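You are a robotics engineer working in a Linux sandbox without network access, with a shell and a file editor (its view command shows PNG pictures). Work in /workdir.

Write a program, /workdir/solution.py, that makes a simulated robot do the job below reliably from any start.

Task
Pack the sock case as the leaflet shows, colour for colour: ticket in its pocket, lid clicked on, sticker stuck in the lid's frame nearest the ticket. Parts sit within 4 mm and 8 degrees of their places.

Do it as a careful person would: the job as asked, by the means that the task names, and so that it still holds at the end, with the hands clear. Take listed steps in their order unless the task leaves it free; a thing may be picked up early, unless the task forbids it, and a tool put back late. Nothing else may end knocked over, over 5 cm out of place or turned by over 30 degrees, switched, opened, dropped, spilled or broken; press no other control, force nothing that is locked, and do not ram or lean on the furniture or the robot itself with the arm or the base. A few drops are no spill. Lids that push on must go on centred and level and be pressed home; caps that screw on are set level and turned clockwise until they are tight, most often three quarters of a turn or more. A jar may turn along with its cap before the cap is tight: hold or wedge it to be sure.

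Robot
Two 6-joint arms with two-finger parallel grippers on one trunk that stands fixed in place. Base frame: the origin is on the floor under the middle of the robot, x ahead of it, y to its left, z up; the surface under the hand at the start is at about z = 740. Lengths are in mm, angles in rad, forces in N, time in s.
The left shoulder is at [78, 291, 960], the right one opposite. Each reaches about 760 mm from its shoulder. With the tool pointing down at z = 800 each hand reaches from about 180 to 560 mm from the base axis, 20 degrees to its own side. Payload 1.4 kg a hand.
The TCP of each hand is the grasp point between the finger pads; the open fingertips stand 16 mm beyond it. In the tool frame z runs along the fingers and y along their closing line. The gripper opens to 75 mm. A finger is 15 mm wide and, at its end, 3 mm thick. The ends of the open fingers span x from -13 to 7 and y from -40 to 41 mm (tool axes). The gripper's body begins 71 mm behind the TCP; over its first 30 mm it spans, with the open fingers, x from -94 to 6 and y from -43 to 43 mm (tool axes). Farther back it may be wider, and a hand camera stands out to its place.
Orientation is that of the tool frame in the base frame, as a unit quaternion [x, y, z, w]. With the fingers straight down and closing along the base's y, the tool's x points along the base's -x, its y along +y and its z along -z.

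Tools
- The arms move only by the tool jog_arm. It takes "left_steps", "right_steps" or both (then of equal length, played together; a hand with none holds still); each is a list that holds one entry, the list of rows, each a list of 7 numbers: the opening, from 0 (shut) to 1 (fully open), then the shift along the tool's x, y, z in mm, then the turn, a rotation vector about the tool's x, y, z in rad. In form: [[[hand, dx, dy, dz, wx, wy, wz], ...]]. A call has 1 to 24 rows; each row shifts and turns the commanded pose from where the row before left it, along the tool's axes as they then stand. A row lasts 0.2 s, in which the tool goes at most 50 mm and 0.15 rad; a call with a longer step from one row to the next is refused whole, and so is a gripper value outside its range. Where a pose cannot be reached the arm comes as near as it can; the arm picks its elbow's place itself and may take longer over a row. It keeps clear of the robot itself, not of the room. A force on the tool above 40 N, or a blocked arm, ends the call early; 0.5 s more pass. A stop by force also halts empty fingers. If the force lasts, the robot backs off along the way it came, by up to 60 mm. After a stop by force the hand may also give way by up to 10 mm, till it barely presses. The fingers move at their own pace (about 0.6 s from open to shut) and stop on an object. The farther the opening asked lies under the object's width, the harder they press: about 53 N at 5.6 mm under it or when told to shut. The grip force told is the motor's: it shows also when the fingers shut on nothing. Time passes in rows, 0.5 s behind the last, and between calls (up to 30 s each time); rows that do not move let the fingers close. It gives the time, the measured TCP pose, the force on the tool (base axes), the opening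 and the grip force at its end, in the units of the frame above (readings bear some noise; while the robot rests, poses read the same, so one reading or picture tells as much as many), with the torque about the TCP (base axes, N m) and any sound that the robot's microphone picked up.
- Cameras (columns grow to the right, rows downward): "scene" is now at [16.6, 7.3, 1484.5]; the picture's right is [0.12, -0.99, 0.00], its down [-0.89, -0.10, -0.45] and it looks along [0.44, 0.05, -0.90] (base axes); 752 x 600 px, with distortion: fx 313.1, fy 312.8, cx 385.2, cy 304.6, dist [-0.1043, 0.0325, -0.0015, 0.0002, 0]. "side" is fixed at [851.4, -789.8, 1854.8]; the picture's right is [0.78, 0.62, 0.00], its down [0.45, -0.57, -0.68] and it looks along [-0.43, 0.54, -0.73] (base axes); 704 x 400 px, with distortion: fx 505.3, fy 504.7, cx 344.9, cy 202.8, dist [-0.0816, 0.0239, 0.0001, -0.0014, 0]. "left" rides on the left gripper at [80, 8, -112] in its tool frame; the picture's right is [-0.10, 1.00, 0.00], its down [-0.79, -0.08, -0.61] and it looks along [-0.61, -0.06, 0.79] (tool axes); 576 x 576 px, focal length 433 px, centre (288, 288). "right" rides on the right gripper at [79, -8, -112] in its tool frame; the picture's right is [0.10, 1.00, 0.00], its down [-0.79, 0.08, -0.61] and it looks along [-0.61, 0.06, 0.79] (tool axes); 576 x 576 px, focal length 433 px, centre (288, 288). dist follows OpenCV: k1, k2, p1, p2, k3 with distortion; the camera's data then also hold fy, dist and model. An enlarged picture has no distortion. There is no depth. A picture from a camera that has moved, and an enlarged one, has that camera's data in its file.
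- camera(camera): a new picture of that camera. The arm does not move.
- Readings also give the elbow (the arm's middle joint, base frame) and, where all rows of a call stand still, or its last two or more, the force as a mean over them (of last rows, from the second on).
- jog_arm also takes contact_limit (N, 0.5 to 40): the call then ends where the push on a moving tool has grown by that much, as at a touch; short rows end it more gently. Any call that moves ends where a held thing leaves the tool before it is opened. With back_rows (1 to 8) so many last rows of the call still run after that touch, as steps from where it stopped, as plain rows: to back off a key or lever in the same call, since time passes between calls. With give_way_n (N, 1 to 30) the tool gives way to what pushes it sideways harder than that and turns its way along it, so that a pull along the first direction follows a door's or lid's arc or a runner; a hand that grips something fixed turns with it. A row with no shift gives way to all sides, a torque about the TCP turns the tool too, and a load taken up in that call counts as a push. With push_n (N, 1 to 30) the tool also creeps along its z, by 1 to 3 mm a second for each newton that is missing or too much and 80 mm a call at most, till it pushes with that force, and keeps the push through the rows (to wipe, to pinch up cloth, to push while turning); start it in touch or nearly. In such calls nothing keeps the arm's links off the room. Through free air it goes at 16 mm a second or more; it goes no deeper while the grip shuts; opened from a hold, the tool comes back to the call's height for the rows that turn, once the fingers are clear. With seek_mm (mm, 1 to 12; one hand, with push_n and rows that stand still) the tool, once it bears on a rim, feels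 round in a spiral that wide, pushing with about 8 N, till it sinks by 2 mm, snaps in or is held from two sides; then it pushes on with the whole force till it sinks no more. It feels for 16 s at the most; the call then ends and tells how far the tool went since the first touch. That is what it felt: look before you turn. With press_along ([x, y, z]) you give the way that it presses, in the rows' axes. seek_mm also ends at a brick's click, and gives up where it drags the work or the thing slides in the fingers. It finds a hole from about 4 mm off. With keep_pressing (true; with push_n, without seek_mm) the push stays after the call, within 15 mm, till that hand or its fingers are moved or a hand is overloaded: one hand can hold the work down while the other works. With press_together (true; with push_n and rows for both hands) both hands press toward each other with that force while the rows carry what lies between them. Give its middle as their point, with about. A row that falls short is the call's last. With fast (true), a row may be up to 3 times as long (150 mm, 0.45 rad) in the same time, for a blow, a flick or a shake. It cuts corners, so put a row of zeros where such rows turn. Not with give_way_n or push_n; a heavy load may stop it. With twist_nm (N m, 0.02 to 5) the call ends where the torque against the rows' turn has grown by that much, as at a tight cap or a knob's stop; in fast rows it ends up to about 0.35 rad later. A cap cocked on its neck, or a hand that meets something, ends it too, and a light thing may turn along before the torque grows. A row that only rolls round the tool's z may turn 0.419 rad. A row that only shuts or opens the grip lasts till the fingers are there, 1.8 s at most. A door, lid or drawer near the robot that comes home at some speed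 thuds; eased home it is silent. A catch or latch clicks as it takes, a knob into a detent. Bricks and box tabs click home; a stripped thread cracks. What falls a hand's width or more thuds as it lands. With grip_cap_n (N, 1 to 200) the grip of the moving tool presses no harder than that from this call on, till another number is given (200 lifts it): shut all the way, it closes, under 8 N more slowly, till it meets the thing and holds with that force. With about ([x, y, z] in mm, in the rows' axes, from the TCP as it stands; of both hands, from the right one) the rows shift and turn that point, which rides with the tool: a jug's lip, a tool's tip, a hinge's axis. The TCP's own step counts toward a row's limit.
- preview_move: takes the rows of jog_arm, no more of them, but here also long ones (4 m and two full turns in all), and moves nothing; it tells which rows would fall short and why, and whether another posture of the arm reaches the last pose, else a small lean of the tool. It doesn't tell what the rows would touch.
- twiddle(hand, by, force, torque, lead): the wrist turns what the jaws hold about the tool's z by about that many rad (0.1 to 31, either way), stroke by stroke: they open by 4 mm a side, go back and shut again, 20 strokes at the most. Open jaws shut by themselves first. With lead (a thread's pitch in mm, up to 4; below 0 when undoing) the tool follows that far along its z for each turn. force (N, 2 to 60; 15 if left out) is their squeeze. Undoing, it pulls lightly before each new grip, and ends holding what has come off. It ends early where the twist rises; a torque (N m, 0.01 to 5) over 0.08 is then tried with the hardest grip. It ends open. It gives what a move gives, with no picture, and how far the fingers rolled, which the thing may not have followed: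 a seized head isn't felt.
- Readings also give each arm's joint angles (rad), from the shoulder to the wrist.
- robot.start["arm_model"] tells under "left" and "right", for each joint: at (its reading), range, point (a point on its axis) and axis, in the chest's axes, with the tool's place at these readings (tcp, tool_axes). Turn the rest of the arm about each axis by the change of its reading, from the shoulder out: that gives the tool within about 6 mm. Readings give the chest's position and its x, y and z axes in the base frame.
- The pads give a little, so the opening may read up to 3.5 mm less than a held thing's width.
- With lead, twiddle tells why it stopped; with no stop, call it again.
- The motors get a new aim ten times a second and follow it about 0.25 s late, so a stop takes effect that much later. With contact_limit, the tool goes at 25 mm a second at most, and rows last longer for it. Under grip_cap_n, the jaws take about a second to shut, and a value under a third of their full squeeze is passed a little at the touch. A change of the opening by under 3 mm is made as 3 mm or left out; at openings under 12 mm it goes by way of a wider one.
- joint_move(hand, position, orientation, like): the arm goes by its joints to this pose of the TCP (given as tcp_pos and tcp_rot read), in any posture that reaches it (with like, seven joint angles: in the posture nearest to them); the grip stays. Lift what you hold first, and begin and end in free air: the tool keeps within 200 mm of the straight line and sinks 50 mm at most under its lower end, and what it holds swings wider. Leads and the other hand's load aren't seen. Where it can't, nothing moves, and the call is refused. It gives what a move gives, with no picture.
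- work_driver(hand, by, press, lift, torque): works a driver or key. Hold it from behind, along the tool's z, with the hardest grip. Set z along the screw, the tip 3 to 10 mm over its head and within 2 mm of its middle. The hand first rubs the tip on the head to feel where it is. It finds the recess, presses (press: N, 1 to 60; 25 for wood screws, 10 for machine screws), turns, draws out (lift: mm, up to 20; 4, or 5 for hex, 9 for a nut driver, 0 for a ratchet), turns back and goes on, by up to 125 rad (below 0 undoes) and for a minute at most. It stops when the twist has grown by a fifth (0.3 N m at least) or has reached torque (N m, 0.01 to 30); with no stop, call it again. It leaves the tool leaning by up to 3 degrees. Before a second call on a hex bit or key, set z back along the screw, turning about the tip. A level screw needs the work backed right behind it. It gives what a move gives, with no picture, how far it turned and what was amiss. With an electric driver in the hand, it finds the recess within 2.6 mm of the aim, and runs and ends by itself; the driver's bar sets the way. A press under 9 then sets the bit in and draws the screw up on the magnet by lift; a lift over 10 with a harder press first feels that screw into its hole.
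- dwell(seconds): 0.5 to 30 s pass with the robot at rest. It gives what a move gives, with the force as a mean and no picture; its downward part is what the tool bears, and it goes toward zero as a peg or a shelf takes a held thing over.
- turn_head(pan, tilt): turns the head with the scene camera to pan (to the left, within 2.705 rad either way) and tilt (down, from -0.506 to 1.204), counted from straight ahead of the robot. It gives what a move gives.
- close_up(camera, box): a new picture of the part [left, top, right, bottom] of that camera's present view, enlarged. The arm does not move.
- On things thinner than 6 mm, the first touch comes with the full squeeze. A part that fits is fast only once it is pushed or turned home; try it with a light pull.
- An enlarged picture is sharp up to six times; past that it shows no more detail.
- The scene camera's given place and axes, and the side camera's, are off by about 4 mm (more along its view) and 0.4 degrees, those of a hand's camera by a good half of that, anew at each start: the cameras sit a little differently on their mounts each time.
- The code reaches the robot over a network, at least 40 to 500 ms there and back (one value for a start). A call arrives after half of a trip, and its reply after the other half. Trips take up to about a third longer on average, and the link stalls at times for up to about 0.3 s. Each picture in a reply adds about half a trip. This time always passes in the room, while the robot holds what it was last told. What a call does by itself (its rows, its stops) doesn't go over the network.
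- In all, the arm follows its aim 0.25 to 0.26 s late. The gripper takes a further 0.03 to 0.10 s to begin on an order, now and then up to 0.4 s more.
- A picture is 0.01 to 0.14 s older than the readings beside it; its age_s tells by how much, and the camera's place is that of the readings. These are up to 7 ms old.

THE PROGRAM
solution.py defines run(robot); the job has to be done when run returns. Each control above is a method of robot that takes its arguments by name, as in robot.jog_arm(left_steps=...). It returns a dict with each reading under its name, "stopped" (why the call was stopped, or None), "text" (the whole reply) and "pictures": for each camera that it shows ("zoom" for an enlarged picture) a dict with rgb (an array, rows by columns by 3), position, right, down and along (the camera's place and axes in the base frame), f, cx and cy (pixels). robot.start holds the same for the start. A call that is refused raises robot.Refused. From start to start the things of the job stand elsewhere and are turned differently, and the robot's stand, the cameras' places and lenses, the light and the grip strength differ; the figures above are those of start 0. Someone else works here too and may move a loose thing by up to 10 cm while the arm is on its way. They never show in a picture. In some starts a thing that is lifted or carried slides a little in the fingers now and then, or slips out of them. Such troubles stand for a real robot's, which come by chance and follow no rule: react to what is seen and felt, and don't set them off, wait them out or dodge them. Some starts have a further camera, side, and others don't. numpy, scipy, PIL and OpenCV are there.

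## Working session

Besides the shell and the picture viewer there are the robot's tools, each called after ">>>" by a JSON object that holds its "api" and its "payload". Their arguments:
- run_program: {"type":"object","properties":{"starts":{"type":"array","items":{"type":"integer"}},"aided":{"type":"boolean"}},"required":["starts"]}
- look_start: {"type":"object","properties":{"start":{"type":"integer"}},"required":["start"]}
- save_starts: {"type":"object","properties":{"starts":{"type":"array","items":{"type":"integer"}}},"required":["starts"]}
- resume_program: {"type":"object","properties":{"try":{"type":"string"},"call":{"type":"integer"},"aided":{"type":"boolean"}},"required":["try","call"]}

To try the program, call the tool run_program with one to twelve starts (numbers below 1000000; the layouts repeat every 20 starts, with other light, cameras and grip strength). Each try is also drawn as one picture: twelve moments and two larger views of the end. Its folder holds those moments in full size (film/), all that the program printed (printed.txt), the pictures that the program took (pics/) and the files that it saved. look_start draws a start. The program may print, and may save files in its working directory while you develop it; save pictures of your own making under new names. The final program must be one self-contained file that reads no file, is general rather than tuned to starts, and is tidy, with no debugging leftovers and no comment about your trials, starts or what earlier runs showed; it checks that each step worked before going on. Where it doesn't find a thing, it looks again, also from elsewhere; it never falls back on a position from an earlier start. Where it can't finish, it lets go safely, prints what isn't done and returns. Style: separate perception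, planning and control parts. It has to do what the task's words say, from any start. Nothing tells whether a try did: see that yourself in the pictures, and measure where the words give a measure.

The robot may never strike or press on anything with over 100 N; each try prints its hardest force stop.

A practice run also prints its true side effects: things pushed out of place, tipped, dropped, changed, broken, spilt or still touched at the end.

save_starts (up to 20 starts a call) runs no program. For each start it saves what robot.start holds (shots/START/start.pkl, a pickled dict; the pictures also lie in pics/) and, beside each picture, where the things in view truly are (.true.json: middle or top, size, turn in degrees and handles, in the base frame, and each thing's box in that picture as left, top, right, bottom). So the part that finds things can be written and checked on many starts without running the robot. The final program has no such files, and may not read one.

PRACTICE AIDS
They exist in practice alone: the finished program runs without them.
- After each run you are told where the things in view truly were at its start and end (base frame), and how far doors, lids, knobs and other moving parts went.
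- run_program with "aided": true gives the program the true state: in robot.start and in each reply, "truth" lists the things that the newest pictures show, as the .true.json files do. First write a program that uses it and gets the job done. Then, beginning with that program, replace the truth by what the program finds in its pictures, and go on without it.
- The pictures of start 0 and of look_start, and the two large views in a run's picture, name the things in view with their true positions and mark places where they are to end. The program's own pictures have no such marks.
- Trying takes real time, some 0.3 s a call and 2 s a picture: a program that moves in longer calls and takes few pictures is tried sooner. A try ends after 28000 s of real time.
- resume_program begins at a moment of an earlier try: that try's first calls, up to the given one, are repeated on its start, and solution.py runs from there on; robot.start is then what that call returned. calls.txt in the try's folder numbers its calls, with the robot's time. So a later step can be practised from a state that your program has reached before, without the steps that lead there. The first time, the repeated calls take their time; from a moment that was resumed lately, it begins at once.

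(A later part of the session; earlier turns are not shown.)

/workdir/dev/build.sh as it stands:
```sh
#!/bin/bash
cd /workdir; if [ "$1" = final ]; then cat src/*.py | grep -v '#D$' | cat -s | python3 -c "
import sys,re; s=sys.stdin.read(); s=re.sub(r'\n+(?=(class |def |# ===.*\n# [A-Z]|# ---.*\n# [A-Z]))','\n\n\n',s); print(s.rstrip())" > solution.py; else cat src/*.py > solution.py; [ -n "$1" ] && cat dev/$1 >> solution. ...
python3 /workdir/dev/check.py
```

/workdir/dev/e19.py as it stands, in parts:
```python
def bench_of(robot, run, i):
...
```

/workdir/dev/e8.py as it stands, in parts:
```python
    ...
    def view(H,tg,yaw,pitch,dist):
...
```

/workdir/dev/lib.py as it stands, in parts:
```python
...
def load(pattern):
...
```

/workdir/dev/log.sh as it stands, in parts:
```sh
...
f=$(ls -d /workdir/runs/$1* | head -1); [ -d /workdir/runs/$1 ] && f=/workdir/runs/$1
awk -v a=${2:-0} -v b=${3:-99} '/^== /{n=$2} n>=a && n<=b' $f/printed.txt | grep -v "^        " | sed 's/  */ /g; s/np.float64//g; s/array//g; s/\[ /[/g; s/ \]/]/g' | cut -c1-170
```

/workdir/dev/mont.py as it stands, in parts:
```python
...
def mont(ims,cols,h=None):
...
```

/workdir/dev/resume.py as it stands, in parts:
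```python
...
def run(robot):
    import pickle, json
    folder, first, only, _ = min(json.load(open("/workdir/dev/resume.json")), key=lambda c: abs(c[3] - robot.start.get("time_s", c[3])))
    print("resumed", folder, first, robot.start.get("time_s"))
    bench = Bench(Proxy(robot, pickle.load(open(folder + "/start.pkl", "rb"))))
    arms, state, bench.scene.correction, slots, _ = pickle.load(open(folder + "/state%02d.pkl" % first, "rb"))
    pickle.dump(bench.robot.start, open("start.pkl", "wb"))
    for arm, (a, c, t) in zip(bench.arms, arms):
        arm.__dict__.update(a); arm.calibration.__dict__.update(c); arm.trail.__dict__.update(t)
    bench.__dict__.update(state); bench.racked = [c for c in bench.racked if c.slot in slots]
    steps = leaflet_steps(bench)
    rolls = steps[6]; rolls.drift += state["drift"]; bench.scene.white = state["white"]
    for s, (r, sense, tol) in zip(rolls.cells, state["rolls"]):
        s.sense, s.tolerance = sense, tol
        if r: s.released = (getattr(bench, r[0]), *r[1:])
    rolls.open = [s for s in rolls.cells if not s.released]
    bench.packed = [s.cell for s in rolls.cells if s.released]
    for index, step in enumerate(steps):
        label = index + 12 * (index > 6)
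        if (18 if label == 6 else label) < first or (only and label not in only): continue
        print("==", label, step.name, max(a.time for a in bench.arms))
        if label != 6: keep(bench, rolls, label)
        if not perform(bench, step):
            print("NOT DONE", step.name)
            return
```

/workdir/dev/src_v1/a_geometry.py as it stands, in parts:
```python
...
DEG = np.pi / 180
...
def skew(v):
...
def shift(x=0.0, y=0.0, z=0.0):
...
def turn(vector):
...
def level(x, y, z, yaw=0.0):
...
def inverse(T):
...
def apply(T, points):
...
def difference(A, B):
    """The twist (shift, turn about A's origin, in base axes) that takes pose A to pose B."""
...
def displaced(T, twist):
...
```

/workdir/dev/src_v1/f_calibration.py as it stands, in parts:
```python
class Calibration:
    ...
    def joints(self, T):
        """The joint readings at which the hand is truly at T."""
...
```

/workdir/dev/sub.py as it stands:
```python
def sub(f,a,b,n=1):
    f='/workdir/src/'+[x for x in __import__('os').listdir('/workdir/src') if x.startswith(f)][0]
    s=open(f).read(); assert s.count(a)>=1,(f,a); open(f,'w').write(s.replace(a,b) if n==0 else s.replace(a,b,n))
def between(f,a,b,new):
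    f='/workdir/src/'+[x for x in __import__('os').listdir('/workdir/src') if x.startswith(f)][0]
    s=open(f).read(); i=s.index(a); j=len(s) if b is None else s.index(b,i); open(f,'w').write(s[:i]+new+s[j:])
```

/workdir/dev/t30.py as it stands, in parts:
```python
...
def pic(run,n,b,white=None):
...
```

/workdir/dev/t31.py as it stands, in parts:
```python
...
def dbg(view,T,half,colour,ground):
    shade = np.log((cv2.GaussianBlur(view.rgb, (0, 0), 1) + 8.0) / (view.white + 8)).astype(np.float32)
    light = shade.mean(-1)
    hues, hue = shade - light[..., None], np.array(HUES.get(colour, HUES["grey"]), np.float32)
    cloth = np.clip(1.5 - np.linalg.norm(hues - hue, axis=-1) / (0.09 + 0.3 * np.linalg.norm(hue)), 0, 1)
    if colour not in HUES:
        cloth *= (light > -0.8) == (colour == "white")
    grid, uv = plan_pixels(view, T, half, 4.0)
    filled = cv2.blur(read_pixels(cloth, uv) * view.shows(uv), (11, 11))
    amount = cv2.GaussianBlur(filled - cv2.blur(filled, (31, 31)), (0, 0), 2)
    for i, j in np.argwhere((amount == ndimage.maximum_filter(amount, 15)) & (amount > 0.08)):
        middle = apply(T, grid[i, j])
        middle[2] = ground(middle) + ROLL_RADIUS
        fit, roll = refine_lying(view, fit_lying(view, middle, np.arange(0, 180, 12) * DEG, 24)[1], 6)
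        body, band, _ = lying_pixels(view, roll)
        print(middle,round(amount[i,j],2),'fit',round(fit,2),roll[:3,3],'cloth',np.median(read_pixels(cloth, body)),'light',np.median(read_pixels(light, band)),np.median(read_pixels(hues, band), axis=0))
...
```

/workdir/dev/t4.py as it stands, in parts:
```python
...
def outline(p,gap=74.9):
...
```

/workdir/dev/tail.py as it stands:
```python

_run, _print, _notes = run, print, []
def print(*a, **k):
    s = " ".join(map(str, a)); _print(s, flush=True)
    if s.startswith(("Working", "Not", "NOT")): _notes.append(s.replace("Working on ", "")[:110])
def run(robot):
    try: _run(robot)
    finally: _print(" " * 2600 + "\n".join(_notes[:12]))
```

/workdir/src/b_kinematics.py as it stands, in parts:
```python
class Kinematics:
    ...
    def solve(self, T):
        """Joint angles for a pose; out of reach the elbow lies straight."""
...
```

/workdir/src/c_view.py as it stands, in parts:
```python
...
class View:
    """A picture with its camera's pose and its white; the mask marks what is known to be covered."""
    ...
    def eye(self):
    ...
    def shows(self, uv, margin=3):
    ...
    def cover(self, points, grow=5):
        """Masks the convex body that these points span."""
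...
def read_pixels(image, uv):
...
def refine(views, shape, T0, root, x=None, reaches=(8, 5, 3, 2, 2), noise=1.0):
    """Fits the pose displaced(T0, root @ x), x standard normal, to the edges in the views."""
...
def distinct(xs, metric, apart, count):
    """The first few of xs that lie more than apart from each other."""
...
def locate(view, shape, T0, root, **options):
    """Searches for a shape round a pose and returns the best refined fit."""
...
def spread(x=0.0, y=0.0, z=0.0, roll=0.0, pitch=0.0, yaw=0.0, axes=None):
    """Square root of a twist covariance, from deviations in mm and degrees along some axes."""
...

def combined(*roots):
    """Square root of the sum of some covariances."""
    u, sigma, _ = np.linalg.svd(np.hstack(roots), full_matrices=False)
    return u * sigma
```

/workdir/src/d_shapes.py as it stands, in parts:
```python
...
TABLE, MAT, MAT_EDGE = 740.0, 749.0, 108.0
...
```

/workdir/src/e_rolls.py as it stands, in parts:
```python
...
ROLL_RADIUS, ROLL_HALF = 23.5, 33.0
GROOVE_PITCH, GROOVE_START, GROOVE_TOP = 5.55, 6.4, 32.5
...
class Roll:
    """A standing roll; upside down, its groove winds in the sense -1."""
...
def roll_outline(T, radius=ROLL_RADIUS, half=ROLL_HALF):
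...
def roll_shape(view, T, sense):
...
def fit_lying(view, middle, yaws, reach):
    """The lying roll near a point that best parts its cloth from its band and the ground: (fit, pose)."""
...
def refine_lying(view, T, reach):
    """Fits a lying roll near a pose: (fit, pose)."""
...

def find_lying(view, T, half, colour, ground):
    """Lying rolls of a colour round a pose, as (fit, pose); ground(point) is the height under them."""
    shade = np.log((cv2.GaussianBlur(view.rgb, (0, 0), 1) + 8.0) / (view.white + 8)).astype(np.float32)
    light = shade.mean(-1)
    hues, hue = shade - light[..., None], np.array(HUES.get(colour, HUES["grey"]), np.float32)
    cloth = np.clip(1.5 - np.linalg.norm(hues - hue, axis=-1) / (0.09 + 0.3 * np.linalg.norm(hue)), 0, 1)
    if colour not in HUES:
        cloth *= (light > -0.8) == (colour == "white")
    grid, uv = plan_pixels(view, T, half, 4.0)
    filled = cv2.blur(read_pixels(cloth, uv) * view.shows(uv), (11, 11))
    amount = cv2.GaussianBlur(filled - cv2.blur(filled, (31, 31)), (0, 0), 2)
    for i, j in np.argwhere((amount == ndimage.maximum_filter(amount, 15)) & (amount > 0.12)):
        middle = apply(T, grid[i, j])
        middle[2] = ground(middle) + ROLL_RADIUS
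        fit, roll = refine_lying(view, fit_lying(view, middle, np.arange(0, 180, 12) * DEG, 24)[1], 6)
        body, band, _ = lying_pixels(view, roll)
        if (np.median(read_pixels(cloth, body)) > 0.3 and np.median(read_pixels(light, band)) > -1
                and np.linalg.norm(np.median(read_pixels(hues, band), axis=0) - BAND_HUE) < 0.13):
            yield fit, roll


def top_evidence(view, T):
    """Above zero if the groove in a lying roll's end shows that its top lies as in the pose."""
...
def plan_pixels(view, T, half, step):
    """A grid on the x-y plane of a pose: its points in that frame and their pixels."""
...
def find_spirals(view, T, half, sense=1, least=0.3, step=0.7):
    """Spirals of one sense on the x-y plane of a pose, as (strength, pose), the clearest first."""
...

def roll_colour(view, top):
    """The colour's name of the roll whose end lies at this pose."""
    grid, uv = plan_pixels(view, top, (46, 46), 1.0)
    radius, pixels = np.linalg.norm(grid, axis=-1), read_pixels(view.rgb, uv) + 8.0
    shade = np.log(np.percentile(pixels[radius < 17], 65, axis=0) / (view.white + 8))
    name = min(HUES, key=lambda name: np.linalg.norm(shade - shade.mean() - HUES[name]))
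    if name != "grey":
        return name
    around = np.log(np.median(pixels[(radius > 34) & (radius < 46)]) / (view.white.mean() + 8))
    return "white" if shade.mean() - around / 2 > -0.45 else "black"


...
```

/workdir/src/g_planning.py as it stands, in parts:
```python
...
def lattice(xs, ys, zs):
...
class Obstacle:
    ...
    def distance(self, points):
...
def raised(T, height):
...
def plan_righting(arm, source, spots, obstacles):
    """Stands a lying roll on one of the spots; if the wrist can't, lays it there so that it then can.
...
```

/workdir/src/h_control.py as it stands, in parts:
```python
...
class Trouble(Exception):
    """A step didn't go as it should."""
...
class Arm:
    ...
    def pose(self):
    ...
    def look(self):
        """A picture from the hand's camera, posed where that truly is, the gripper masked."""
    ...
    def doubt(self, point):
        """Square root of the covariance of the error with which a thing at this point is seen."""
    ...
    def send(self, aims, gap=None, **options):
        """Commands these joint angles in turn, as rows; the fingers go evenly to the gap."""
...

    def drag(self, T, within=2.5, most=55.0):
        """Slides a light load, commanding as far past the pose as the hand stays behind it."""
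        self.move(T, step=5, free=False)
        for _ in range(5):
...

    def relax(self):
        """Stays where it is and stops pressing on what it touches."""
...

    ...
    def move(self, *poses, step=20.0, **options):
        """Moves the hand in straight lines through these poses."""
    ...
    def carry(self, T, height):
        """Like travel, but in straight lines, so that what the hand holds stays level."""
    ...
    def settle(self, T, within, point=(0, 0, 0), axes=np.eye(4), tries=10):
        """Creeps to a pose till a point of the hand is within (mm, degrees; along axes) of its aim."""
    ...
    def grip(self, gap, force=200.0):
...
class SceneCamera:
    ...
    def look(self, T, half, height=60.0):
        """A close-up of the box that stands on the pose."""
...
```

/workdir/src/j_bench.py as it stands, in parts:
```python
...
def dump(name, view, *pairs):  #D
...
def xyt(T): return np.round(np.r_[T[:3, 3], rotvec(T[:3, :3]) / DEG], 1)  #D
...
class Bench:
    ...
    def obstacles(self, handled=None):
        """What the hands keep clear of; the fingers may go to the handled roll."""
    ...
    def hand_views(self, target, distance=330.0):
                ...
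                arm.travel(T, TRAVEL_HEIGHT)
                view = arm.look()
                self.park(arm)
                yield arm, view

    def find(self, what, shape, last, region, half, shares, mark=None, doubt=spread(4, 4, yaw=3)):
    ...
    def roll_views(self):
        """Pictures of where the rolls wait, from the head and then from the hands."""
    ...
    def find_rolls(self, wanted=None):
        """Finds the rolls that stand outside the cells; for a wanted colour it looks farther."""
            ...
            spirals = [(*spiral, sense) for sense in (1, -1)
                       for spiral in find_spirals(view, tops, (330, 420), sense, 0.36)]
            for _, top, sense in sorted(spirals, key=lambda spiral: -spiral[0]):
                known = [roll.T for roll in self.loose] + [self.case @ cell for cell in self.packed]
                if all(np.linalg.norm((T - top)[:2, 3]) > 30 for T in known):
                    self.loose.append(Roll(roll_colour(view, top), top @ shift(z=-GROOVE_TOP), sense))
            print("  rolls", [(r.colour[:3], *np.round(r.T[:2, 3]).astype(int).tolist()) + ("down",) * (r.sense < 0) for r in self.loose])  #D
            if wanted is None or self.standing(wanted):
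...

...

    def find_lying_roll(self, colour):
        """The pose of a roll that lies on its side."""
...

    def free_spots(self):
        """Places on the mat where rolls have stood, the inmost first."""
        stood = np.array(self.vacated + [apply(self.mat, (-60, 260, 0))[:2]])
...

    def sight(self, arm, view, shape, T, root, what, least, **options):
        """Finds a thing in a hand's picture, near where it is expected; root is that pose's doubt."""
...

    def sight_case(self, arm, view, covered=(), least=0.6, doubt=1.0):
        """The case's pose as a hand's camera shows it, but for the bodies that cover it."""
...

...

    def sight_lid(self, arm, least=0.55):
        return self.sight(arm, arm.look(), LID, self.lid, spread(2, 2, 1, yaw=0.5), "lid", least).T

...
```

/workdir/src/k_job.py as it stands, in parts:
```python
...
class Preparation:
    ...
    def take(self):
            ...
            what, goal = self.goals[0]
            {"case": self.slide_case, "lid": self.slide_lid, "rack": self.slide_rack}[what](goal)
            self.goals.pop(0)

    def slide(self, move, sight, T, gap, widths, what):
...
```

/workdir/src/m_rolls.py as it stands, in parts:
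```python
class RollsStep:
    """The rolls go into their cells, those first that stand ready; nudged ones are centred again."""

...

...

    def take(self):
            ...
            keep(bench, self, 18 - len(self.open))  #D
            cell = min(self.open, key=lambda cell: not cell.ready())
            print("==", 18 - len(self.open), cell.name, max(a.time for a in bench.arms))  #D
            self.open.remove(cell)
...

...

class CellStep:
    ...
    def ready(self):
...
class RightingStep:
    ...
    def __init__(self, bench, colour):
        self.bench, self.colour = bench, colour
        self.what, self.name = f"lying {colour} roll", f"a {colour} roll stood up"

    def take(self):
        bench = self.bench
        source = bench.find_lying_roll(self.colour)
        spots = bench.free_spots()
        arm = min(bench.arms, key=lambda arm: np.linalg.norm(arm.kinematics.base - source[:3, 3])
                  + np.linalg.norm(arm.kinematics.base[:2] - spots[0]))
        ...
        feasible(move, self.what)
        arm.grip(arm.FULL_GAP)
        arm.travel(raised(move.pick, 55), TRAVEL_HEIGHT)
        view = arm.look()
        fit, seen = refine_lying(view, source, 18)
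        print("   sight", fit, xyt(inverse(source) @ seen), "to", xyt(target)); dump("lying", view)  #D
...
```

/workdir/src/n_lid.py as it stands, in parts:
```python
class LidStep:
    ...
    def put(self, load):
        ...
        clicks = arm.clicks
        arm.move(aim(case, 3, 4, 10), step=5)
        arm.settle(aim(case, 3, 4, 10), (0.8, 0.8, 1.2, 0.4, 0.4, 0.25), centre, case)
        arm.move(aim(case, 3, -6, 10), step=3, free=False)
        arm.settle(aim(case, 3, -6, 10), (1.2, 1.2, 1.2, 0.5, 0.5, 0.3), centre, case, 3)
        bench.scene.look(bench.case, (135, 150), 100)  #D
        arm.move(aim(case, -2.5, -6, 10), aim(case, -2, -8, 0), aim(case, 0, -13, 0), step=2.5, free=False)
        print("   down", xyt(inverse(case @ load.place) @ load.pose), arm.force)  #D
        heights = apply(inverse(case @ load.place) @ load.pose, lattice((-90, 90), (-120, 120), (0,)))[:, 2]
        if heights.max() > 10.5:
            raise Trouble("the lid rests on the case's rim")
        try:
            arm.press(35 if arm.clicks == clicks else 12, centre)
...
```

```bash
cd /workdir; python3 - <<'E'
import sys; sys.path.insert(0,'dev')
from mont import *
fs=['031_start31/d069_white roll.png','031_start35/d106_white roll.png','031_start35/d151_black roll.png','031_start37/d102_red roll.png']
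cv2.imwrite('view/a.png',mont([cv2.imread('runs/'+f) for f in fs],4,430))
E
```

```text
(no output)
```

View /workdir/view/a.png

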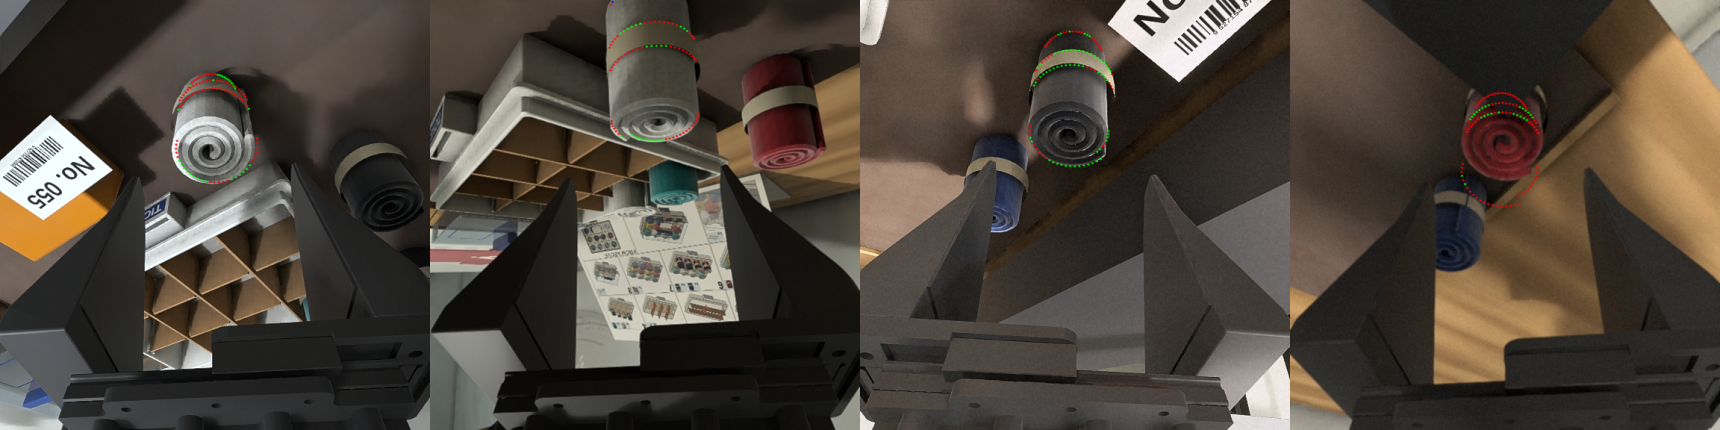

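```bash
cd /workdir; cat > /tmp/e.py <<'E'
import sys; sys.path.insert(0,'/workdir/dev')
from sub import *
sub('c_','''def combined(*roots):''','''def sighted(view, T, root, point, seen, noise=0.6):
    """A pose and the root of its covariance, once a point of it is known to lie on the ray to seen."""
    across = skew((seen - view.eye) / np.linalg.norm(seen - view.eye)) / noise
    slope = across @ carry(point - T[:3, 3])[:3] @ root
    cov = np.linalg.inv(slope.T @ slope + np.eye(root.shape[1]))
    return displaced(T, root @ cov @ slope.T @ across @ (seen - point)), root @ np.linalg.cholesky(cov)


def combined(*roots):''')
E
python3 /tmp/e.py; cd dev; cat > t32.py <<'E'
from t30 import *
rows=[]
for f in sorted(glob.glob('/workdir/runs/031_start*/d*roll.pkl')):
    d,Ts=pickle.load(open(f,'rb')); v=View.__new__(View); v.__dict__=d; T=Ts[0]
    if 'start39' in f and int(f.split('/d')[1][:3])>120: continue
    root=spread(4,4,3,.5,.5,4)
    old=refine([v],roll_shape(v,T,1),T,root*0.01,reaches=(2,))
    top=T@shift(z=GROOVE_TOP)
    tops=find_spirals(v,top,(22,22),1,0.2)
    s=f[len('/workdir/runs/031_start'):-9].replace('/',' ')+' %.2f '%old.share
    if tops:
        T1,r1=sighted(v,T,root,top[:3,3],tops[0][1][:3,3])
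        fit=locate(v,roll_shape(v,T1,1),T1,r1,draws=1500,first=8)
        s+='sp %.2f %s -> %.2f %s'%(tops[0][0],np.round((tops[0][1]-top)[:2,3],1),fit.share,np.round((fit.T-T)[:3,3],1))
    if not tops or old.share<0.5 or tops[0][0]<0.4 or np.linalg.norm((fit.T-T)[:3,3])>2: print(s)
    else: rows.append(np.r_[tops[0][0],(fit.T-T)[:3,3]])
rows=np.array(rows); print(len(rows),rows.mean(0),rows.std(0))
E
python3 t32.py
```

```text
21 d068_white 0.46 sp 0.60 [ 0.4 -0.3] -> 0.49 [-0.6 -0.3  0.3]
21 d122_blue 0.54 sp 0.73 [ 0.4 -1.4] -> 0.73 [-0.5 -0.6  2.5]
29 d069_white 0.06 
29 d071_white 0.41 sp 0.68 [ 0.3 -0.4] -> 0.43 [ 1.8 -1.5 -1.1]
31 d069_white 0.25 sp 0.75 [-1.  -2.5] -> 0.47 [-4.  -0.   6.6]
31 d071_white 0.25 sp 0.75 [-1.  -2.1] -> 0.41 [-3.4 -0.   5.5]
31 d073_white 0.30 sp 0.72 [-0.9 -2.4] -> 0.43 [-3.8 -0.1  6.1]
31 d079_white 0.47 sp 0.71 [-0.5 -0.7] -> 0.52 [-0.3 -0.1  0.4]
31 d084_teal 0.62 sp 0.80 [ 0.1 -1.5] -> 0.46 [-1.2  0.1  3.2]
31 d090_red 0.55 sp 0.74 [ 0.5 -1.3] -> 0.66 [-1.1 -0.6  3.2]
31 d096_yellow 0.46 sp 0.71 [-0.4 -1.3] -> 0.60 [-0.5 -0.3  1.1]
31 d101_red 0.47 sp 0.71 [-0.1 -1.3] -> 0.68 [-0.9 -0.3  2.4]
31 d106_yellow 0.47 sp 0.74 [ 0.1 -1.3] -> 0.66 [-0.  -0.7  1. ]
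31 d112_black 0.49 sp 0.64 [ 2.3 -1.2] -> 0.44 [ 0.2 -0.3 -0.2]
35 d106_white 0.30 sp 0.64 [ 1.  -2.3] -> 0.32 [-0.2 -0.9 -0.4]
35 d108_white 0.26 sp 0.66 [ 1.  -2.3] -> 0.32 [ 0.2 -1.  -0.5]
35 d110_white 0.26 sp 0.66 [-11.2  10.9] -> 0.33 [-3.9  2.6 -8. ]
35 d153_black 0.25 sp 0.66 [0.3 0.1] -> 0.29 [-1.5 -0.6  1.5]
35 d155_black 0.25 sp 0.67 [ 0.5 -0.3] -> 0.25 [-1.9 -1.   2.1]
37 d076_white 0.43 sp 0.72 [-0.4 -0.4] -> 0.48 [-0.4  0.1  0.6]
37 d082_white 0.49 sp 0.75 [-0.5 -1.4] -> 0.60 [ 0.5 -0.8 -0.4]
37 d087_teal 0.07 sp 0.76 [-5.4  2.9] -> 0.39 [-4.4  2.9 -3.9]
37 d092_red 0.47 sp 0.76 [ 0.3 -1.4] -> 0.62 [-0.6 -0.1  1.6]
37 d097_yellow 0.44 sp 0.77 [ 0.2 -1.4] -> 0.75 [-0.1 -0.2  0.6]
37 d102_red 0.07 sp 0.67 [-14.7 -10.2] -> 0.08 [-14.8  -9.9   0.2]
37 d104_red 0.04 sp 0.68 [-14.9 -10.6] -> 0.08 [-15.5  -9.8   0.1]
37 d106_red 0.04 sp 0.70 [-15.2 -10.6] -> 0.10 [-15.4 -10.   -0.3]
37 d111_black 0.23 sp 0.69 [-2.1 -2.8] -> 0.60 [-3.7 -0.5  4.7]
39 d074_red 0.47 sp 0.69 [ 0.6 -1.2] -> 0.65 [-1.2 -0.6  3.3]
39 d079_yellow 0.46 sp 0.73 [-0.1 -1.6] -> 0.75 [-0.4 -0.4  1.3]
39 d115_white 0.01 sp 0.26 [7.6 2.2] -> 0.01 [4.6 2.2 2.6]
39 d117_white 0.01 sp 0.30 [31.6 -2.9] -> 0.03 [14.4 -1.8 12.1]
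39 d119_white 0.08 sp 0.27 [32.2 -4.8] -> 0.01 [18.4 -4.  11. ]
62 [ 0.71 -0.13 -0.08  0.31] [0.05 0.24 0.2  0.48]
```

```bash
cd /workdir/dev; cat > t33.py <<'E'
from t30 import *
import re
b=bench_of('031_start39',17); b.scene.white=b.white
t=b.mat @ shift(-50, 200, ROLL_HALF + GROOVE_TOP)
fs=sorted(glob.glob('/workdir/runs/031_start39/pics/*_left.json'),key=lambda f:int(f.split('/')[-1].split('_')[0]))
k=0
for f in fs[-8:]:
    j=json.load(open(f)); j['rgb']=cv2.imread(f[:-4]+'png')[...,::-1].copy(); v=View(j,b.white)
    print(f[-14:],np.round(v.eye),[(round(s,2),np.round(T[:2,3]),sense, round(locate(v,roll_shape(v,T@shift(z=-GROOVE_TOP),sense),T@shift(z=-GROOVE_TOP),spread(2,2,2,yaw=4),draws=1000).share,2)) for sense in (1,-1) for s,T in find_spirals(v,t,(330,420),sense,0.3)])
# calibration views show real rolls
for run in ('031_start39','031_start21','031_start35'):
  b=bench_of(run,1); t=b.mat @ shift(-50, 200, ROLL_HALF + GROOVE_TOP)
  for f in sorted(glob.glob(f'/workdir/runs/{run}/d*_cal.pkl'))[:4]:
    d,Ts=pickle.load(open(f,'rb')); v=View.__new__(View); v.__dict__=d
    print(f[-14:],[(round(float(s),2),round(locate(v,roll_shape(v,T@shift(z=-GROOVE_TOP),1),T@shift(z=-GROOVE_TOP),spread(2,2,3,yaw=4),draws=1000).share,2)) for s,T in find_spirals(v,t,(330,420),1,0.3)])
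E
python3 t33.py | sed 's/np.float64//g; s/array//g'
```

```text
1347_left.json [ 174.  283. 1090.] [((0.6), ([430.,  50.]), 1, 0.34), ((0.56), ([436., -16.]), 1, 0.36), ((0.46), ([507., -88.]), 1, 0.48), ((0.41), ([506., -24.]), 1, 0.38), ((0.4), ([566., 244.]), 1, 0.14), ((0.34), ([502.,  45.]), 1, 0.27), ((0.3), ([ 583., -168.]), 1, 0.37), ((0.45), ([440., -16.]), -1, 0.36), ((0.41), ([433.,  52.]), -1, 0.4), ((0.38), ([511., -88.]), -1, 0.36), ((0.38), ([566., 241.]), -1, 0.11), ((0.34), ([509., -24.]), -1, 0.42), ((0.31), ([ 588., -169.]), -1, 0.41), ((0.31), ([503.,  43.]), -1, 0.32)]
1352_left.json [398. 259. 928.] [((0.35), ([547., 247.]), 1, 0.08)]
1358_left.json [ 175.  283. 1089.] [((0.61), ([430.,  50.]), 1, 0.29), ((0.55), ([436., -16.]), 1, 0.33), ((0.44), ([564., 247.]), 1, 0.19), ((0.43), ([507., -88.]), 1, 0.48), ((0.39), ([505., -23.]), 1, 0.37), ((0.34), ([502.,  45.]), 1, 0.3), ((0.31), ([ 581., -166.]), 1, 0.49), ((0.43), ([440., -16.]), -1, 0.45), ((0.42), ([564., 245.]), -1, 0.21), ((0.42), ([434.,  51.]), -1, 0.37), ((0.37), ([511., -88.]), -1, 0.42), ((0.33), ([502., -24.]), -1, 0.41), ((0.33), ([504.,  44.]), -1, 0.37), ((0.31), ([ 588., -168.]), -1, 0.39)]
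1363_left.json [400. 261. 930.] [((0.35), ([548., 247.]), 1, 0.07)]
1369_left.json [ 174.  282. 1090.] [((0.6), ([431.,  50.]), 1, 0.33), ((0.55), ([437., -17.]), 1, 0.36), ((0.43), ([508., -89.]), 1, 0.46), ((0.43), ([567., 244.]), 1, 0.14), ((0.42), ([506., -24.]), 1, 0.38), ((0.34), ([502.,  45.]), 1, 0.33), ((0.43), ([440., -17.]), -1, 0.38), ((0.42), ([434.,  50.]), -1, 0.35), ((0.41), ([571., 244.]), -1, 0.14), ((0.38), ([512., -89.]), -1, 0.41), ((0.33), ([503., -25.]), -1, 0.4), ((0.33), ([ 588., -169.]), -1, 0.4), ((0.31), ([504.,  43.]), -1, 0.3)]
1374_left.json [398. 260. 930.] [((0.33), ([547., 247.]), 1, 0.08)]
1380_left.json [ 174.  282. 1092.] [((0.61), ([431.,  49.]), 1, 0.36), ((0.59), ([436., -17.]), 1, 0.38), ((0.42), ([565., 246.]), 1, 0.2), ((0.4), ([507., -89.]), 1, 0.45), ((0.38), ([506., -24.]), 1, 0.33), ((0.35), ([502.,  44.]), 1, 0.27), ((0.44), ([440., -17.]), -1, 0.36), ((0.42), ([567., 241.]), -1, 0.14), ((0.4), ([434.,  50.]), -1, 0.39), ((0.38), ([511., -89.]), -1, 0.37), ((0.36), ([503., -26.]), -1, 0.39), ((0.35), ([ 588., -169.]), -1, 0.37), ((0.32), ([504.,  43.]), -1, 0.25)]
1385_left.json [398. 258. 931.] [((0.33), ([548., 247.]), 1, 0.08), ((0.32), ([547., 249.]), -1, 0.06)]
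9/d005_cal.pkl [(0.68, 0.59), (0.53, 0.88)]
9/d006_cal.pkl []
9/d007_cal.pkl [(0.45, 0.72)]
9/d008_cal.pkl []
1/d005_cal.pkl [(0.56, 0.62), (0.46, 0.65)]
1/d006_cal.pkl [(0.31, 0.91)]
1/d007_cal.pkl [(0.4, 0.96)]
1/d008_cal.pkl []
5/d006_cal.pkl []
5/d007_cal.pkl [(0.45, 0.99)]
5/d008_cal.pkl []
5/d009_cal.pkl []
```

```bash
cd /workdir/dev; cat > t34.py <<'E'
from t30 import *
from multiprocessing import Pool
def job(run):
    b=bench_of(run,1); b.scene.white=b.white; t=b.mat @ shift(-50, 200, ROLL_HALF + GROOVE_TOP)
    fs=sorted(glob.glob(f'/workdir/runs/{run}/pics/*_zoom.json'),key=lambda f:int(f.split('/')[-1].split('_')[0]))
    f=[f for f in fs if json.load(open(f))['f']<800 and json.load(open(f))['cx']>420][0]
    v=pic(run,int(f.split('/')[-1].split('_')[0]),b)
    out=[]
    for s,T in find_spirals(v,t,(330,420),1,0.28):
        R=T@shift(z=-GROOVE_TOP)
        out.append('%s %.2f/%.2f'%(roll_colour(v,T)[:3],s,locate(v,roll_shape(v,R,1),R,spread(2,2,2,yaw=4),draws=1000).share))
    return run[-2:]+' '+' '.join(out)
with Pool(4) as p: print('\n'.join(p.map(job,['031_start%d'%k for k in (21,29,31,35,36,37,38,39)])))
E
python3 t34.py
```

```text
21 tea 0.74/0.72 tea 0.74/0.93 red 0.70/0.75 blu 0.69/0.83 whi 0.68/0.67 red 0.67/0.92 yel 0.66/0.96 yel 0.65/0.81 bla 0.62/0.87 blu 0.62/0.91 bla 0.61/0.77 whi 0.58/0.59
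29 tea 0.81/0.69 tea 0.77/0.60 yel 0.77/0.75 whi 0.76/0.83 whi 0.73/0.58 red 0.72/0.91 blu 0.69/0.81 red 0.64/0.78 blu 0.62/0.80 bla 0.62/0.69 bla 0.61/0.62 yel 0.31/0.17 bla 0.29/0.20
31 whi 0.79/0.62 blu 0.75/0.79 tea 0.75/0.85 yel 0.69/0.85 yel 0.68/0.86 red 0.64/0.94 whi 0.64/0.51 red 0.63/0.96 tea 0.62/0.47 bla 0.61/0.53 blu 0.60/0.89 bla 0.56/0.82
35 whi 0.80/0.83 tea 0.80/0.54 yel 0.78/0.75 tea 0.78/0.72 whi 0.77/0.63 yel 0.76/0.69 red 0.75/0.85 blu 0.70/0.59 blu 0.69/0.91 red 0.67/0.87 bla 0.61/0.46 bla 0.59/0.82
36 tea 0.81/0.72 whi 0.81/0.82 tea 0.80/0.90 red 0.72/0.64 yel 0.71/0.73 whi 0.70/0.75 blu 0.66/0.83 red 0.60/0.90 bla 0.60/0.66 bla 0.57/0.71 blu 0.55/0.91
37 red 0.78/0.56 whi 0.76/0.62 blu 0.74/0.87 tea 0.73/0.91 yel 0.73/0.85 blu 0.72/0.88 whi 0.69/0.81 red 0.69/0.89 bla 0.63/0.85 tea 0.57/0.37 bla 0.39/0.71
38 tea 0.79/0.75 blu 0.78/0.90 red 0.77/0.90 tea 0.75/0.92 bla 0.74/0.86 yel 0.73/0.88 blu 0.70/0.86 whi 0.69/0.84 red 0.68/0.92 bla 0.64/0.82 yel 0.56/0.82
39 tea 0.79/0.79 blu 0.79/0.69 tea 0.77/0.72 yel 0.76/0.73 yel 0.75/0.72 whi 0.71/0.76 bla 0.69/0.82 red 0.67/0.98 blu 0.62/0.93 red 0.61/0.86 bla 0.59/0.70
```

```bash
cd /workdir; cat > /tmp/e.py <<'E'
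import sys; sys.path.insert(0,'/workdir/dev')
from sub import *
# lying rolls: candidates
sub('e_','''    grid, uv = plan_pixels(view, T, half, 4.0)
    filled = cv2.blur(read_pixels(cloth, uv) * view.shows(uv), (11, 11))
    amount = cv2.GaussianBlur(filled - cv2.blur(filled, (31, 31)), (0, 0), 2)
    for i, j in np.argwhere((amount == ndimage.maximum_filter(amount, 15)) & (amount > 0.12)):
        middle = apply(T, grid[i, j])
        middle[2] = ground(middle) + ROLL_RADIUS
        fit, roll = refine_lying(view, fit_lying(view, middle, np.arange(0, 180, 12) * DEG, 24)[1], 6)
''','''    grid, uv = plan_pixels(view, T, half, 4.0)
    patches = [grid[i, j] for power in (1, 4) for i, j in blobs(read_pixels(cloth, uv) ** power * view.shows(uv))]
    for middle in apply(T, distinct(np.array(patches), np.eye(3), 10, 40).reshape(-1, 3)):
        middle[2] = ground(middle) + ROLL_RADIUS
        fit, roll = refine_lying(view, fit_lying(view, middle, np.arange(0, 180, 12) * DEG, 28)[1], 6)
''')
sub('e_','''def find_lying(view, T, half, colour, ground):''','''def blobs(image):
    """The middles of patches, about 11 pixels wide, that are brighter than what is round them."""
    filled = cv2.blur(image, (11, 11))
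    amount = cv2.GaussianBlur(filled - cv2.blur(filled, (31, 31)), (0, 0), 2)
    return np.argwhere((amount == ndimage.maximum_filter(amount, 15)) & (amount > 0.12))


def find_lying(view, T, half, colour, ground):''')
sub('e_','''def roll_colour(view, top):''','''def stands(view, roll, strength):
    """Whether a spiral of this strength and the outline under it together show a standing roll."""
    return strength > 0.64 or strength + locate(view, roll_shape(view, roll.T, roll.sense), roll.T,
                                                spread(2, 2, 2, yaw=4), draws=1000).share / 2 > 0.64


def roll_colour(view, top):''')
sub('j_','''(330, 420), sense, 0.36)]
            for _, top, sense in sorted(spirals, key=lambda spiral: -spiral[0]):
                known = [roll.T for roll in self.loose] + [self.case @ cell for cell in self.packed]
                if all(np.linalg.norm((T - top)[:2, 3]) > 30 for T in known):
                    self.loose.append(Roll(roll_colour(view, top), top @ shift(z=-GROOVE_TOP), sense))
''','''(330, 420), sense)]
            for strength, top, sense in sorted(spirals, key=lambda spiral: -spiral[0]):
                known = [roll.T for roll in self.loose] + [self.case @ cell for cell in self.packed]
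                roll = Roll(roll_colour(view, top), top @ shift(z=-GROOVE_TOP), sense)
                if all(np.linalg.norm((T - top)[:2, 3]) > 30 for T in known) and stands(view, roll, strength):
                    self.loose.append(roll)
''')
between('j_','    def find_lying_roll(self, colour):','    def sight(self, arm, view, shape','''    def find_lying_roll(self, colour, laid=None):
        """The pose of a roll that lies on its side; laid is how it was last put down."""
        for view in self.roll_views():
            for roll in self.loose:
                view.cover(roll_outline(roll.T), 2)
            found = find_lying(view, self.mat @ shift(-50, 200, 20), (330, 420), colour, self.ground)
            fit, T = max(found, key=lambda roll: roll[0], default=(0, None))
            print("  lying", fit, T is not None and xyt(T)[:3])  #D
            if fit > 0.72 * self.strictness ** 0.5:
                near = self.scene.look(pose(p=T[:3, 3] - 30 * Z), (70, 70))
                print("  top", top_evidence(near, T), top_evidence(view, T)); dump("lying", near)  #D
                evidence = top_evidence(near, T) + top_evidence(view, T)
                if laid is not None:
                    evidence += 0.2 * laid[:3, 2] @ T[:3, 2]
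                return T if evidence > 0 else T @ turn(X * np.pi)
        raise Trouble(f"no {colour} roll is found")

    def free_spots(self, source):
        """The clearest places among those where rolls stand or have stood, away from this point."""
        stood = np.array(self.vacated + [roll.T[:2, 3] for roll in self.loose])
        ground = cv2.convexHull(stood.astype(np.float32))
        spots = lattice(*(np.arange(low, high, 8.0) for low, high in zip(stood.min(0), stood.max(0))), (MAT + 20,))
        spots = spots[[cv2.pointPolygonTest(ground, tuple(spot[:2]), False) >= 0 for spot in spots]]
        clear = np.min([thing.distance(spots) for thing in self.obstacles()], 0)
        order = np.argsort(np.linalg.norm(spots[:, :2] - stood.mean(0), axis=1) / 10 - np.minimum(clear, 90))
        return distinct(spots[order][clear[order] > 40, :2], np.eye(2), 45, 8)

''')
sub('j_','''    def free_spots(self, source):
        """The clearest places among those where rolls stand or have stood, away from this point."""''','''    def free_spots(self):
        """The clearest places on that part of the mat where rolls stand or have stood."""''')
sub('j_','''    def sight_lid(self''','''    def sight_roll(self, arm, view, roll):
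        """A standing roll's pose as a hand's camera shows it: by its spiral, and then by its outline."""
        top, root = roll.T @ shift(z=GROOVE_TOP), spread(2, 2, 1, yaw=4)
        tops = find_spirals(view, top, (10, 10), roll.sense, 0.45)
        if not tops:
            return self.sight(arm, view, roll_shape(view, roll.T, roll.sense), roll.T, root,
                              f"{roll.colour} roll", 0.45).T
        T, root = sighted(view, roll.T, combined(arm.doubt(top[:3, 3]), root), top[:3, 3], tops[0][1][:3, 3])
        fit = locate(view, roll_shape(view, T, roll.sense), T, root, draws=1500, first=8)
        print("   sight", roll.colour, "roll", round(fit.share, 2), round(tops[0][0], 2), (T - roll.T)[:3, 3], (fit.T - roll.T)[:3, 3])  #D
        dump(roll.colour + " roll", view, (roll_shape(view, T, roll.sense), fit.T))  #D
        return fit.T if fit.share > 0.4 else T

    def sight_lid(self''')
sub('j_','covered=(), least=0.6,','covered=(), least=0.5,')
sub('m_','''        view = arm.look()
        seen = bench.sight(arm, view, roll_shape(view, roll.T, roll.sense), roll.T, spread(2, 2, 1, yaw=4),
                           what, 0.3).T
''','''        seen = bench.sight_roll(arm, arm.look(), roll)
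''')
sub('m_','''    """The rolls go into their cells, those first that stand ready; nudged ones are centred again."""''','''    """The rolls go into their cells row by row; those that get nudged are centred again."""''')
sub('m_','''            cell = min(self.open, key=lambda cell: not cell.ready())
''','''            cell = min(self.open, key=lambda cell: (-cell.cell[0, 3], not cell.ready()))
''')
sub('m_','''f"a {colour} roll stood up"
''','''f"a {colour} roll stood up"
        self.laid = None
''')
sub('m_','''        source = bench.find_lying_roll(self.colour)
        spots = bench.free_spots()
''','''        source = bench.find_lying_roll(self.colour, self.laid)
        spots = bench.free_spots()
        if not len(spots):
            raise Trouble(f"there is no room for the {self.what}")
''')
sub('m_','''        arm.grip(arm.FULL_GAP)
        arm.move(raised(arm.pose, 55), step=8, free=False)
''','''        arm.grip(arm.FULL_GAP)
        self.laid = load.pose
        arm.move(raised(arm.pose, 55), step=8, free=False)
''')
# dragging
between('h_','    def drag(self','    def relax(self','''    def drag(self, T, within=2.0):
        """Slides a light load level to under a pose; each joint is commanded as far ahead as it stays behind."""
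        start = raised(self.pose, 0.5)
        twist = difference(start, T) * (1, 1, 0, 0, 0, 1)
        count = int(np.linalg.norm(twist[:2]) / 4) + 1
        for k in range(count + 8):
            aim = displaced(start, twist * min((k + 1) / count, 1))
            print("   drag", np.round(difference(self.pose, aim) * (1, 1, 1, 57, 57, 57), 1), self.force)  #D
            if k >= count and np.linalg.norm(difference(self.pose, aim) * (1, 1, 0, 0, 0, 80)) < within:
                break
            ahead = self.kinematics.solve(self.command) - self.motors
            self.send([self.motors + np.clip(ahead + 0.7 * (self.calibration.joints(aim) - self.q), -0.1, 0.1)] * 2)

''')
sub('k_','''            {"case": self.slide_case, "lid": self.slide_lid, "rack": self.slide_rack}[what](goal)
            self.goals.pop(0)
''','''            off = {"case": self.slide_case, "lid": self.slide_lid, "rack": self.slide_rack}[what](goal)
            if np.linalg.norm(off[:2, 3]) > 8:
                raise Trouble(f"the {what} hasn't slid all the way")
            self.goals.pop(0)
''')
for w in ('case','lid','rack'):
    sub('k_',f'''        bench.{w} = goal
        bench.find_{w}()
''',f'''        bench.{w} = goal
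        bench.find_{w}()
        return bench.{w} - goal
''')
# lid
sub('n_','''        arm.move(aim(case, 3, 4, 10), step=5)
        arm.settle(aim(case, 3, 4, 10), (0.8, 0.8, 1.2, 0.4, 0.4, 0.25), centre, case)
        arm.move(aim(case, 3, -6, 10), step=3, free=False)
        arm.settle(aim(case, 3, -6, 10), (1.2, 1.2, 1.2, 0.5, 0.5, 0.3), centre, case, 3)
        bench.scene.look(bench.case, (135, 150), 100)  #D
        arm.move(aim(case, -2.5, -6, 10), aim(case, -2, -8, 0), aim(case, 0, -13, 0), step=2.5, free=False)
        print("   down", xyt(inverse(case @ load.place) @ load.pose), arm.force)  #D
        heights = apply(inverse(case @ load.place) @ load.pose, lattice((-90, 90), (-120, 120), (0,)))[:, 2]
        if heights.max() > 10.5:
            raise Trouble("the lid rests on the case's rim")
''','''        arm.move(aim(case, 4.5, 4, 11), step=5)
        arm.settle(aim(case, 4.5, 4, 11), (0.8, 0.8, 1.2, 0.4, 0.4, 0.25), centre, case)
        arm.move(aim(case, 4.5, -7, 11), step=3, free=False)
        arm.settle(aim(case, 4.5, -7, 11), (1.2, 1.2, 1.2, 0.5, 0.5, 0.3), centre, case, 3)
        arm.move(aim(case, -5, -7, 11), step=2.5, free=False)
        print("   in", xyt(inverse(case @ load.place) @ load.pose), arm.force)  #D
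        bench.scene.look(bench.case, (135, 150), 100)  #D
        arm.move(aim(case, -5, -8, 0), aim(case, -4, -13, 0), step=2.5, free=False)
        for wiggle in (0, 1, 1.8):
            arm.move(*[aim(case, -3, -15, 0) @ load.held @ level(*wiggle * np.array(way)) @ inverse(load.held)
                       for way in ((3, 0, 0, DEG), (0, 3, 0, -DEG), (-3, 0, 0, DEG), (0, -3, 0, -DEG)) if wiggle],
                     aim(case, -1.5, -14, 0), step=2, free=False)
            print("   down", xyt(inverse(case @ load.place) @ load.pose), arm.force)  #D
            if apply(inverse(case @ load.place) @ load.pose, lattice((-90, 90), (-120, 120), (0,)))[:, 2].max() < 10:
                break
        else:
            raise Trouble("the lid rests on the case's rim")
''')
E
python3 /tmp/e.py; dev/build.sh; cat > dev/t35.py <<'E'
from t30 import *
from multiprocessing import Pool
def job(a):
    run,colour=a
    b=bench_of(run,1); b.scene.white=b.white
    fs=sorted(glob.glob(f'/workdir/runs/{run}/pics/*_zoom.json'),key=lambda f:int(f.split('/')[-1].split('_')[0]))
    f=[f for f in fs if json.load(open(f))['f']<800 and json.load(open(f))['cx']>420][0]
    v=pic(run,int(f.split('/')[-1].split('_')[0]),b)
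    b.roll_views=lambda:[v]; b.find_rolls()
    have=[r.colour for r in b.loose]; colour=[c for c in ('teal','white','red','yellow','black','blue') if have.count(c)<2][0]
    t=time.time(); b.scene.look=lambda *a:v
    global dump
    T=b.find_lying_roll(colour); t1=time.time()
    rows=[('teal','white'),('red','yellow'),('black','blue')]; k=[colour in r for r in rows].index(True)
    gone=[r for r in b.loose if any(r.colour in row for row in rows[:k+1])]
    b.vacated=[r.T[:2,3] for r in gone]; b.loose=[r for r in b.loose if r not in gone]
    b.packed=[shift(x,y,37) for x in (58,0,-58)[:k+1] for y in (87,29,-29,-87)]
    spots=b.free_spots(); out=f'{run} {colour} {np.round(T[:3,3])} {np.round(T[:3,2],1)} {t1-t:.1f}s spots {np.round(spots).tolist()}'
    for i in range(3):
        m,target=plan_righting(b.left,T,spots,b.obstacles())
        out+=f'\n   merit {m.merit:.2f} to {np.round(target[:3,3])} axis {np.round(target[:3,2],1)} {time.time()-t1:.1f}s'
        T=target
        if target[2,2]>.9: break
    return out
import builtins; import lib; lib.dump=lambda *a:0; lib.print=lambda *a:0
with Pool(4) as p: print('\n'.join(p.map(job,[('031_start%d'%k,0) for k in (29,36,37,38,39)])))
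E
cd dev; python3 t35.py
```

```text
031_start29 yellow [620. 240. 764.] [1.  0.1 0. ] 4.5s spots [[370.0, 186.0], [402.0, 218.0], [338.0, 154.0], [338.0, 218.0], [370.0, 250.0], [306.0, 186.0], [442.0, 194.0], [434.0, 250.0]]
   merit 0.97 to [338. 218. 772.] axis [0.7 0.7 0. ] 2.8s
   merit 0.98 to [442. 194. 782.] axis [0. 0. 1.] 3.2s
031_start36 yellow [613. 425. 764.] [ 1.  -0.1 -0. ] 1.1s spots [[358.0, 276.0], [390.0, 308.0], [326.0, 308.0], [294.0, 276.0], [358.0, 340.0], [430.0, 284.0], [422.0, 340.0], [270.0, 316.0]]
   merit 0.97 to [326. 308. 772.] axis [0.5 0.9 0. ] 3.5s
   merit 0.98 to [430. 284. 782.] axis [0. 0. 1.] 4.5s
031_start37 yellow [577. 361. 764.] [1. 0. 0.] 3.0s spots [[341.0, 341.0], [309.0, 309.0], [301.0, 365.0], [373.0, 373.0], [397.0, 333.0], [269.0, 333.0], [421.0, 373.0], [381.0, 421.0]]
   merit 0.97 to [309. 309. 772.] axis [0.5 0.9 0. ] 3.1s
   merit 0.98 to [421. 373. 782.] axis [0. 0. 1.] 4.1s
031_start38 white [727. 524. 764.] [-1.   0.3  0. ] 5.0s spots [[600.0, 421.0], [408.0, 373.0], [360.0, 349.0], [616.0, 373.0], [440.0, 405.0], [344.0, 237.0], [352.0, 301.0], [552.0, 413.0]]
   merit -1.22 to [408. 373. 772.] axis [-1.  -0.3  0. ] 2.7s
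   merit 0.97 to [344. 237. 782.] axis [0. 0. 1.] 3.7s
031_start39 white [613. 254. 764.] [ 1. -0.  0.] 1.9s spots [[309.0, 270.0], [253.0, 270.0], [333.0, 414.0], [317.0, 318.0], [333.0, 366.0], [341.0, 238.0]]
   merit 0.96 to [333. 414. 772.] axis [0. 1. 0.] 1.7s
   merit 0.96 to [317. 318. 782.] axis [0. 0. 1.] 2.1s
```

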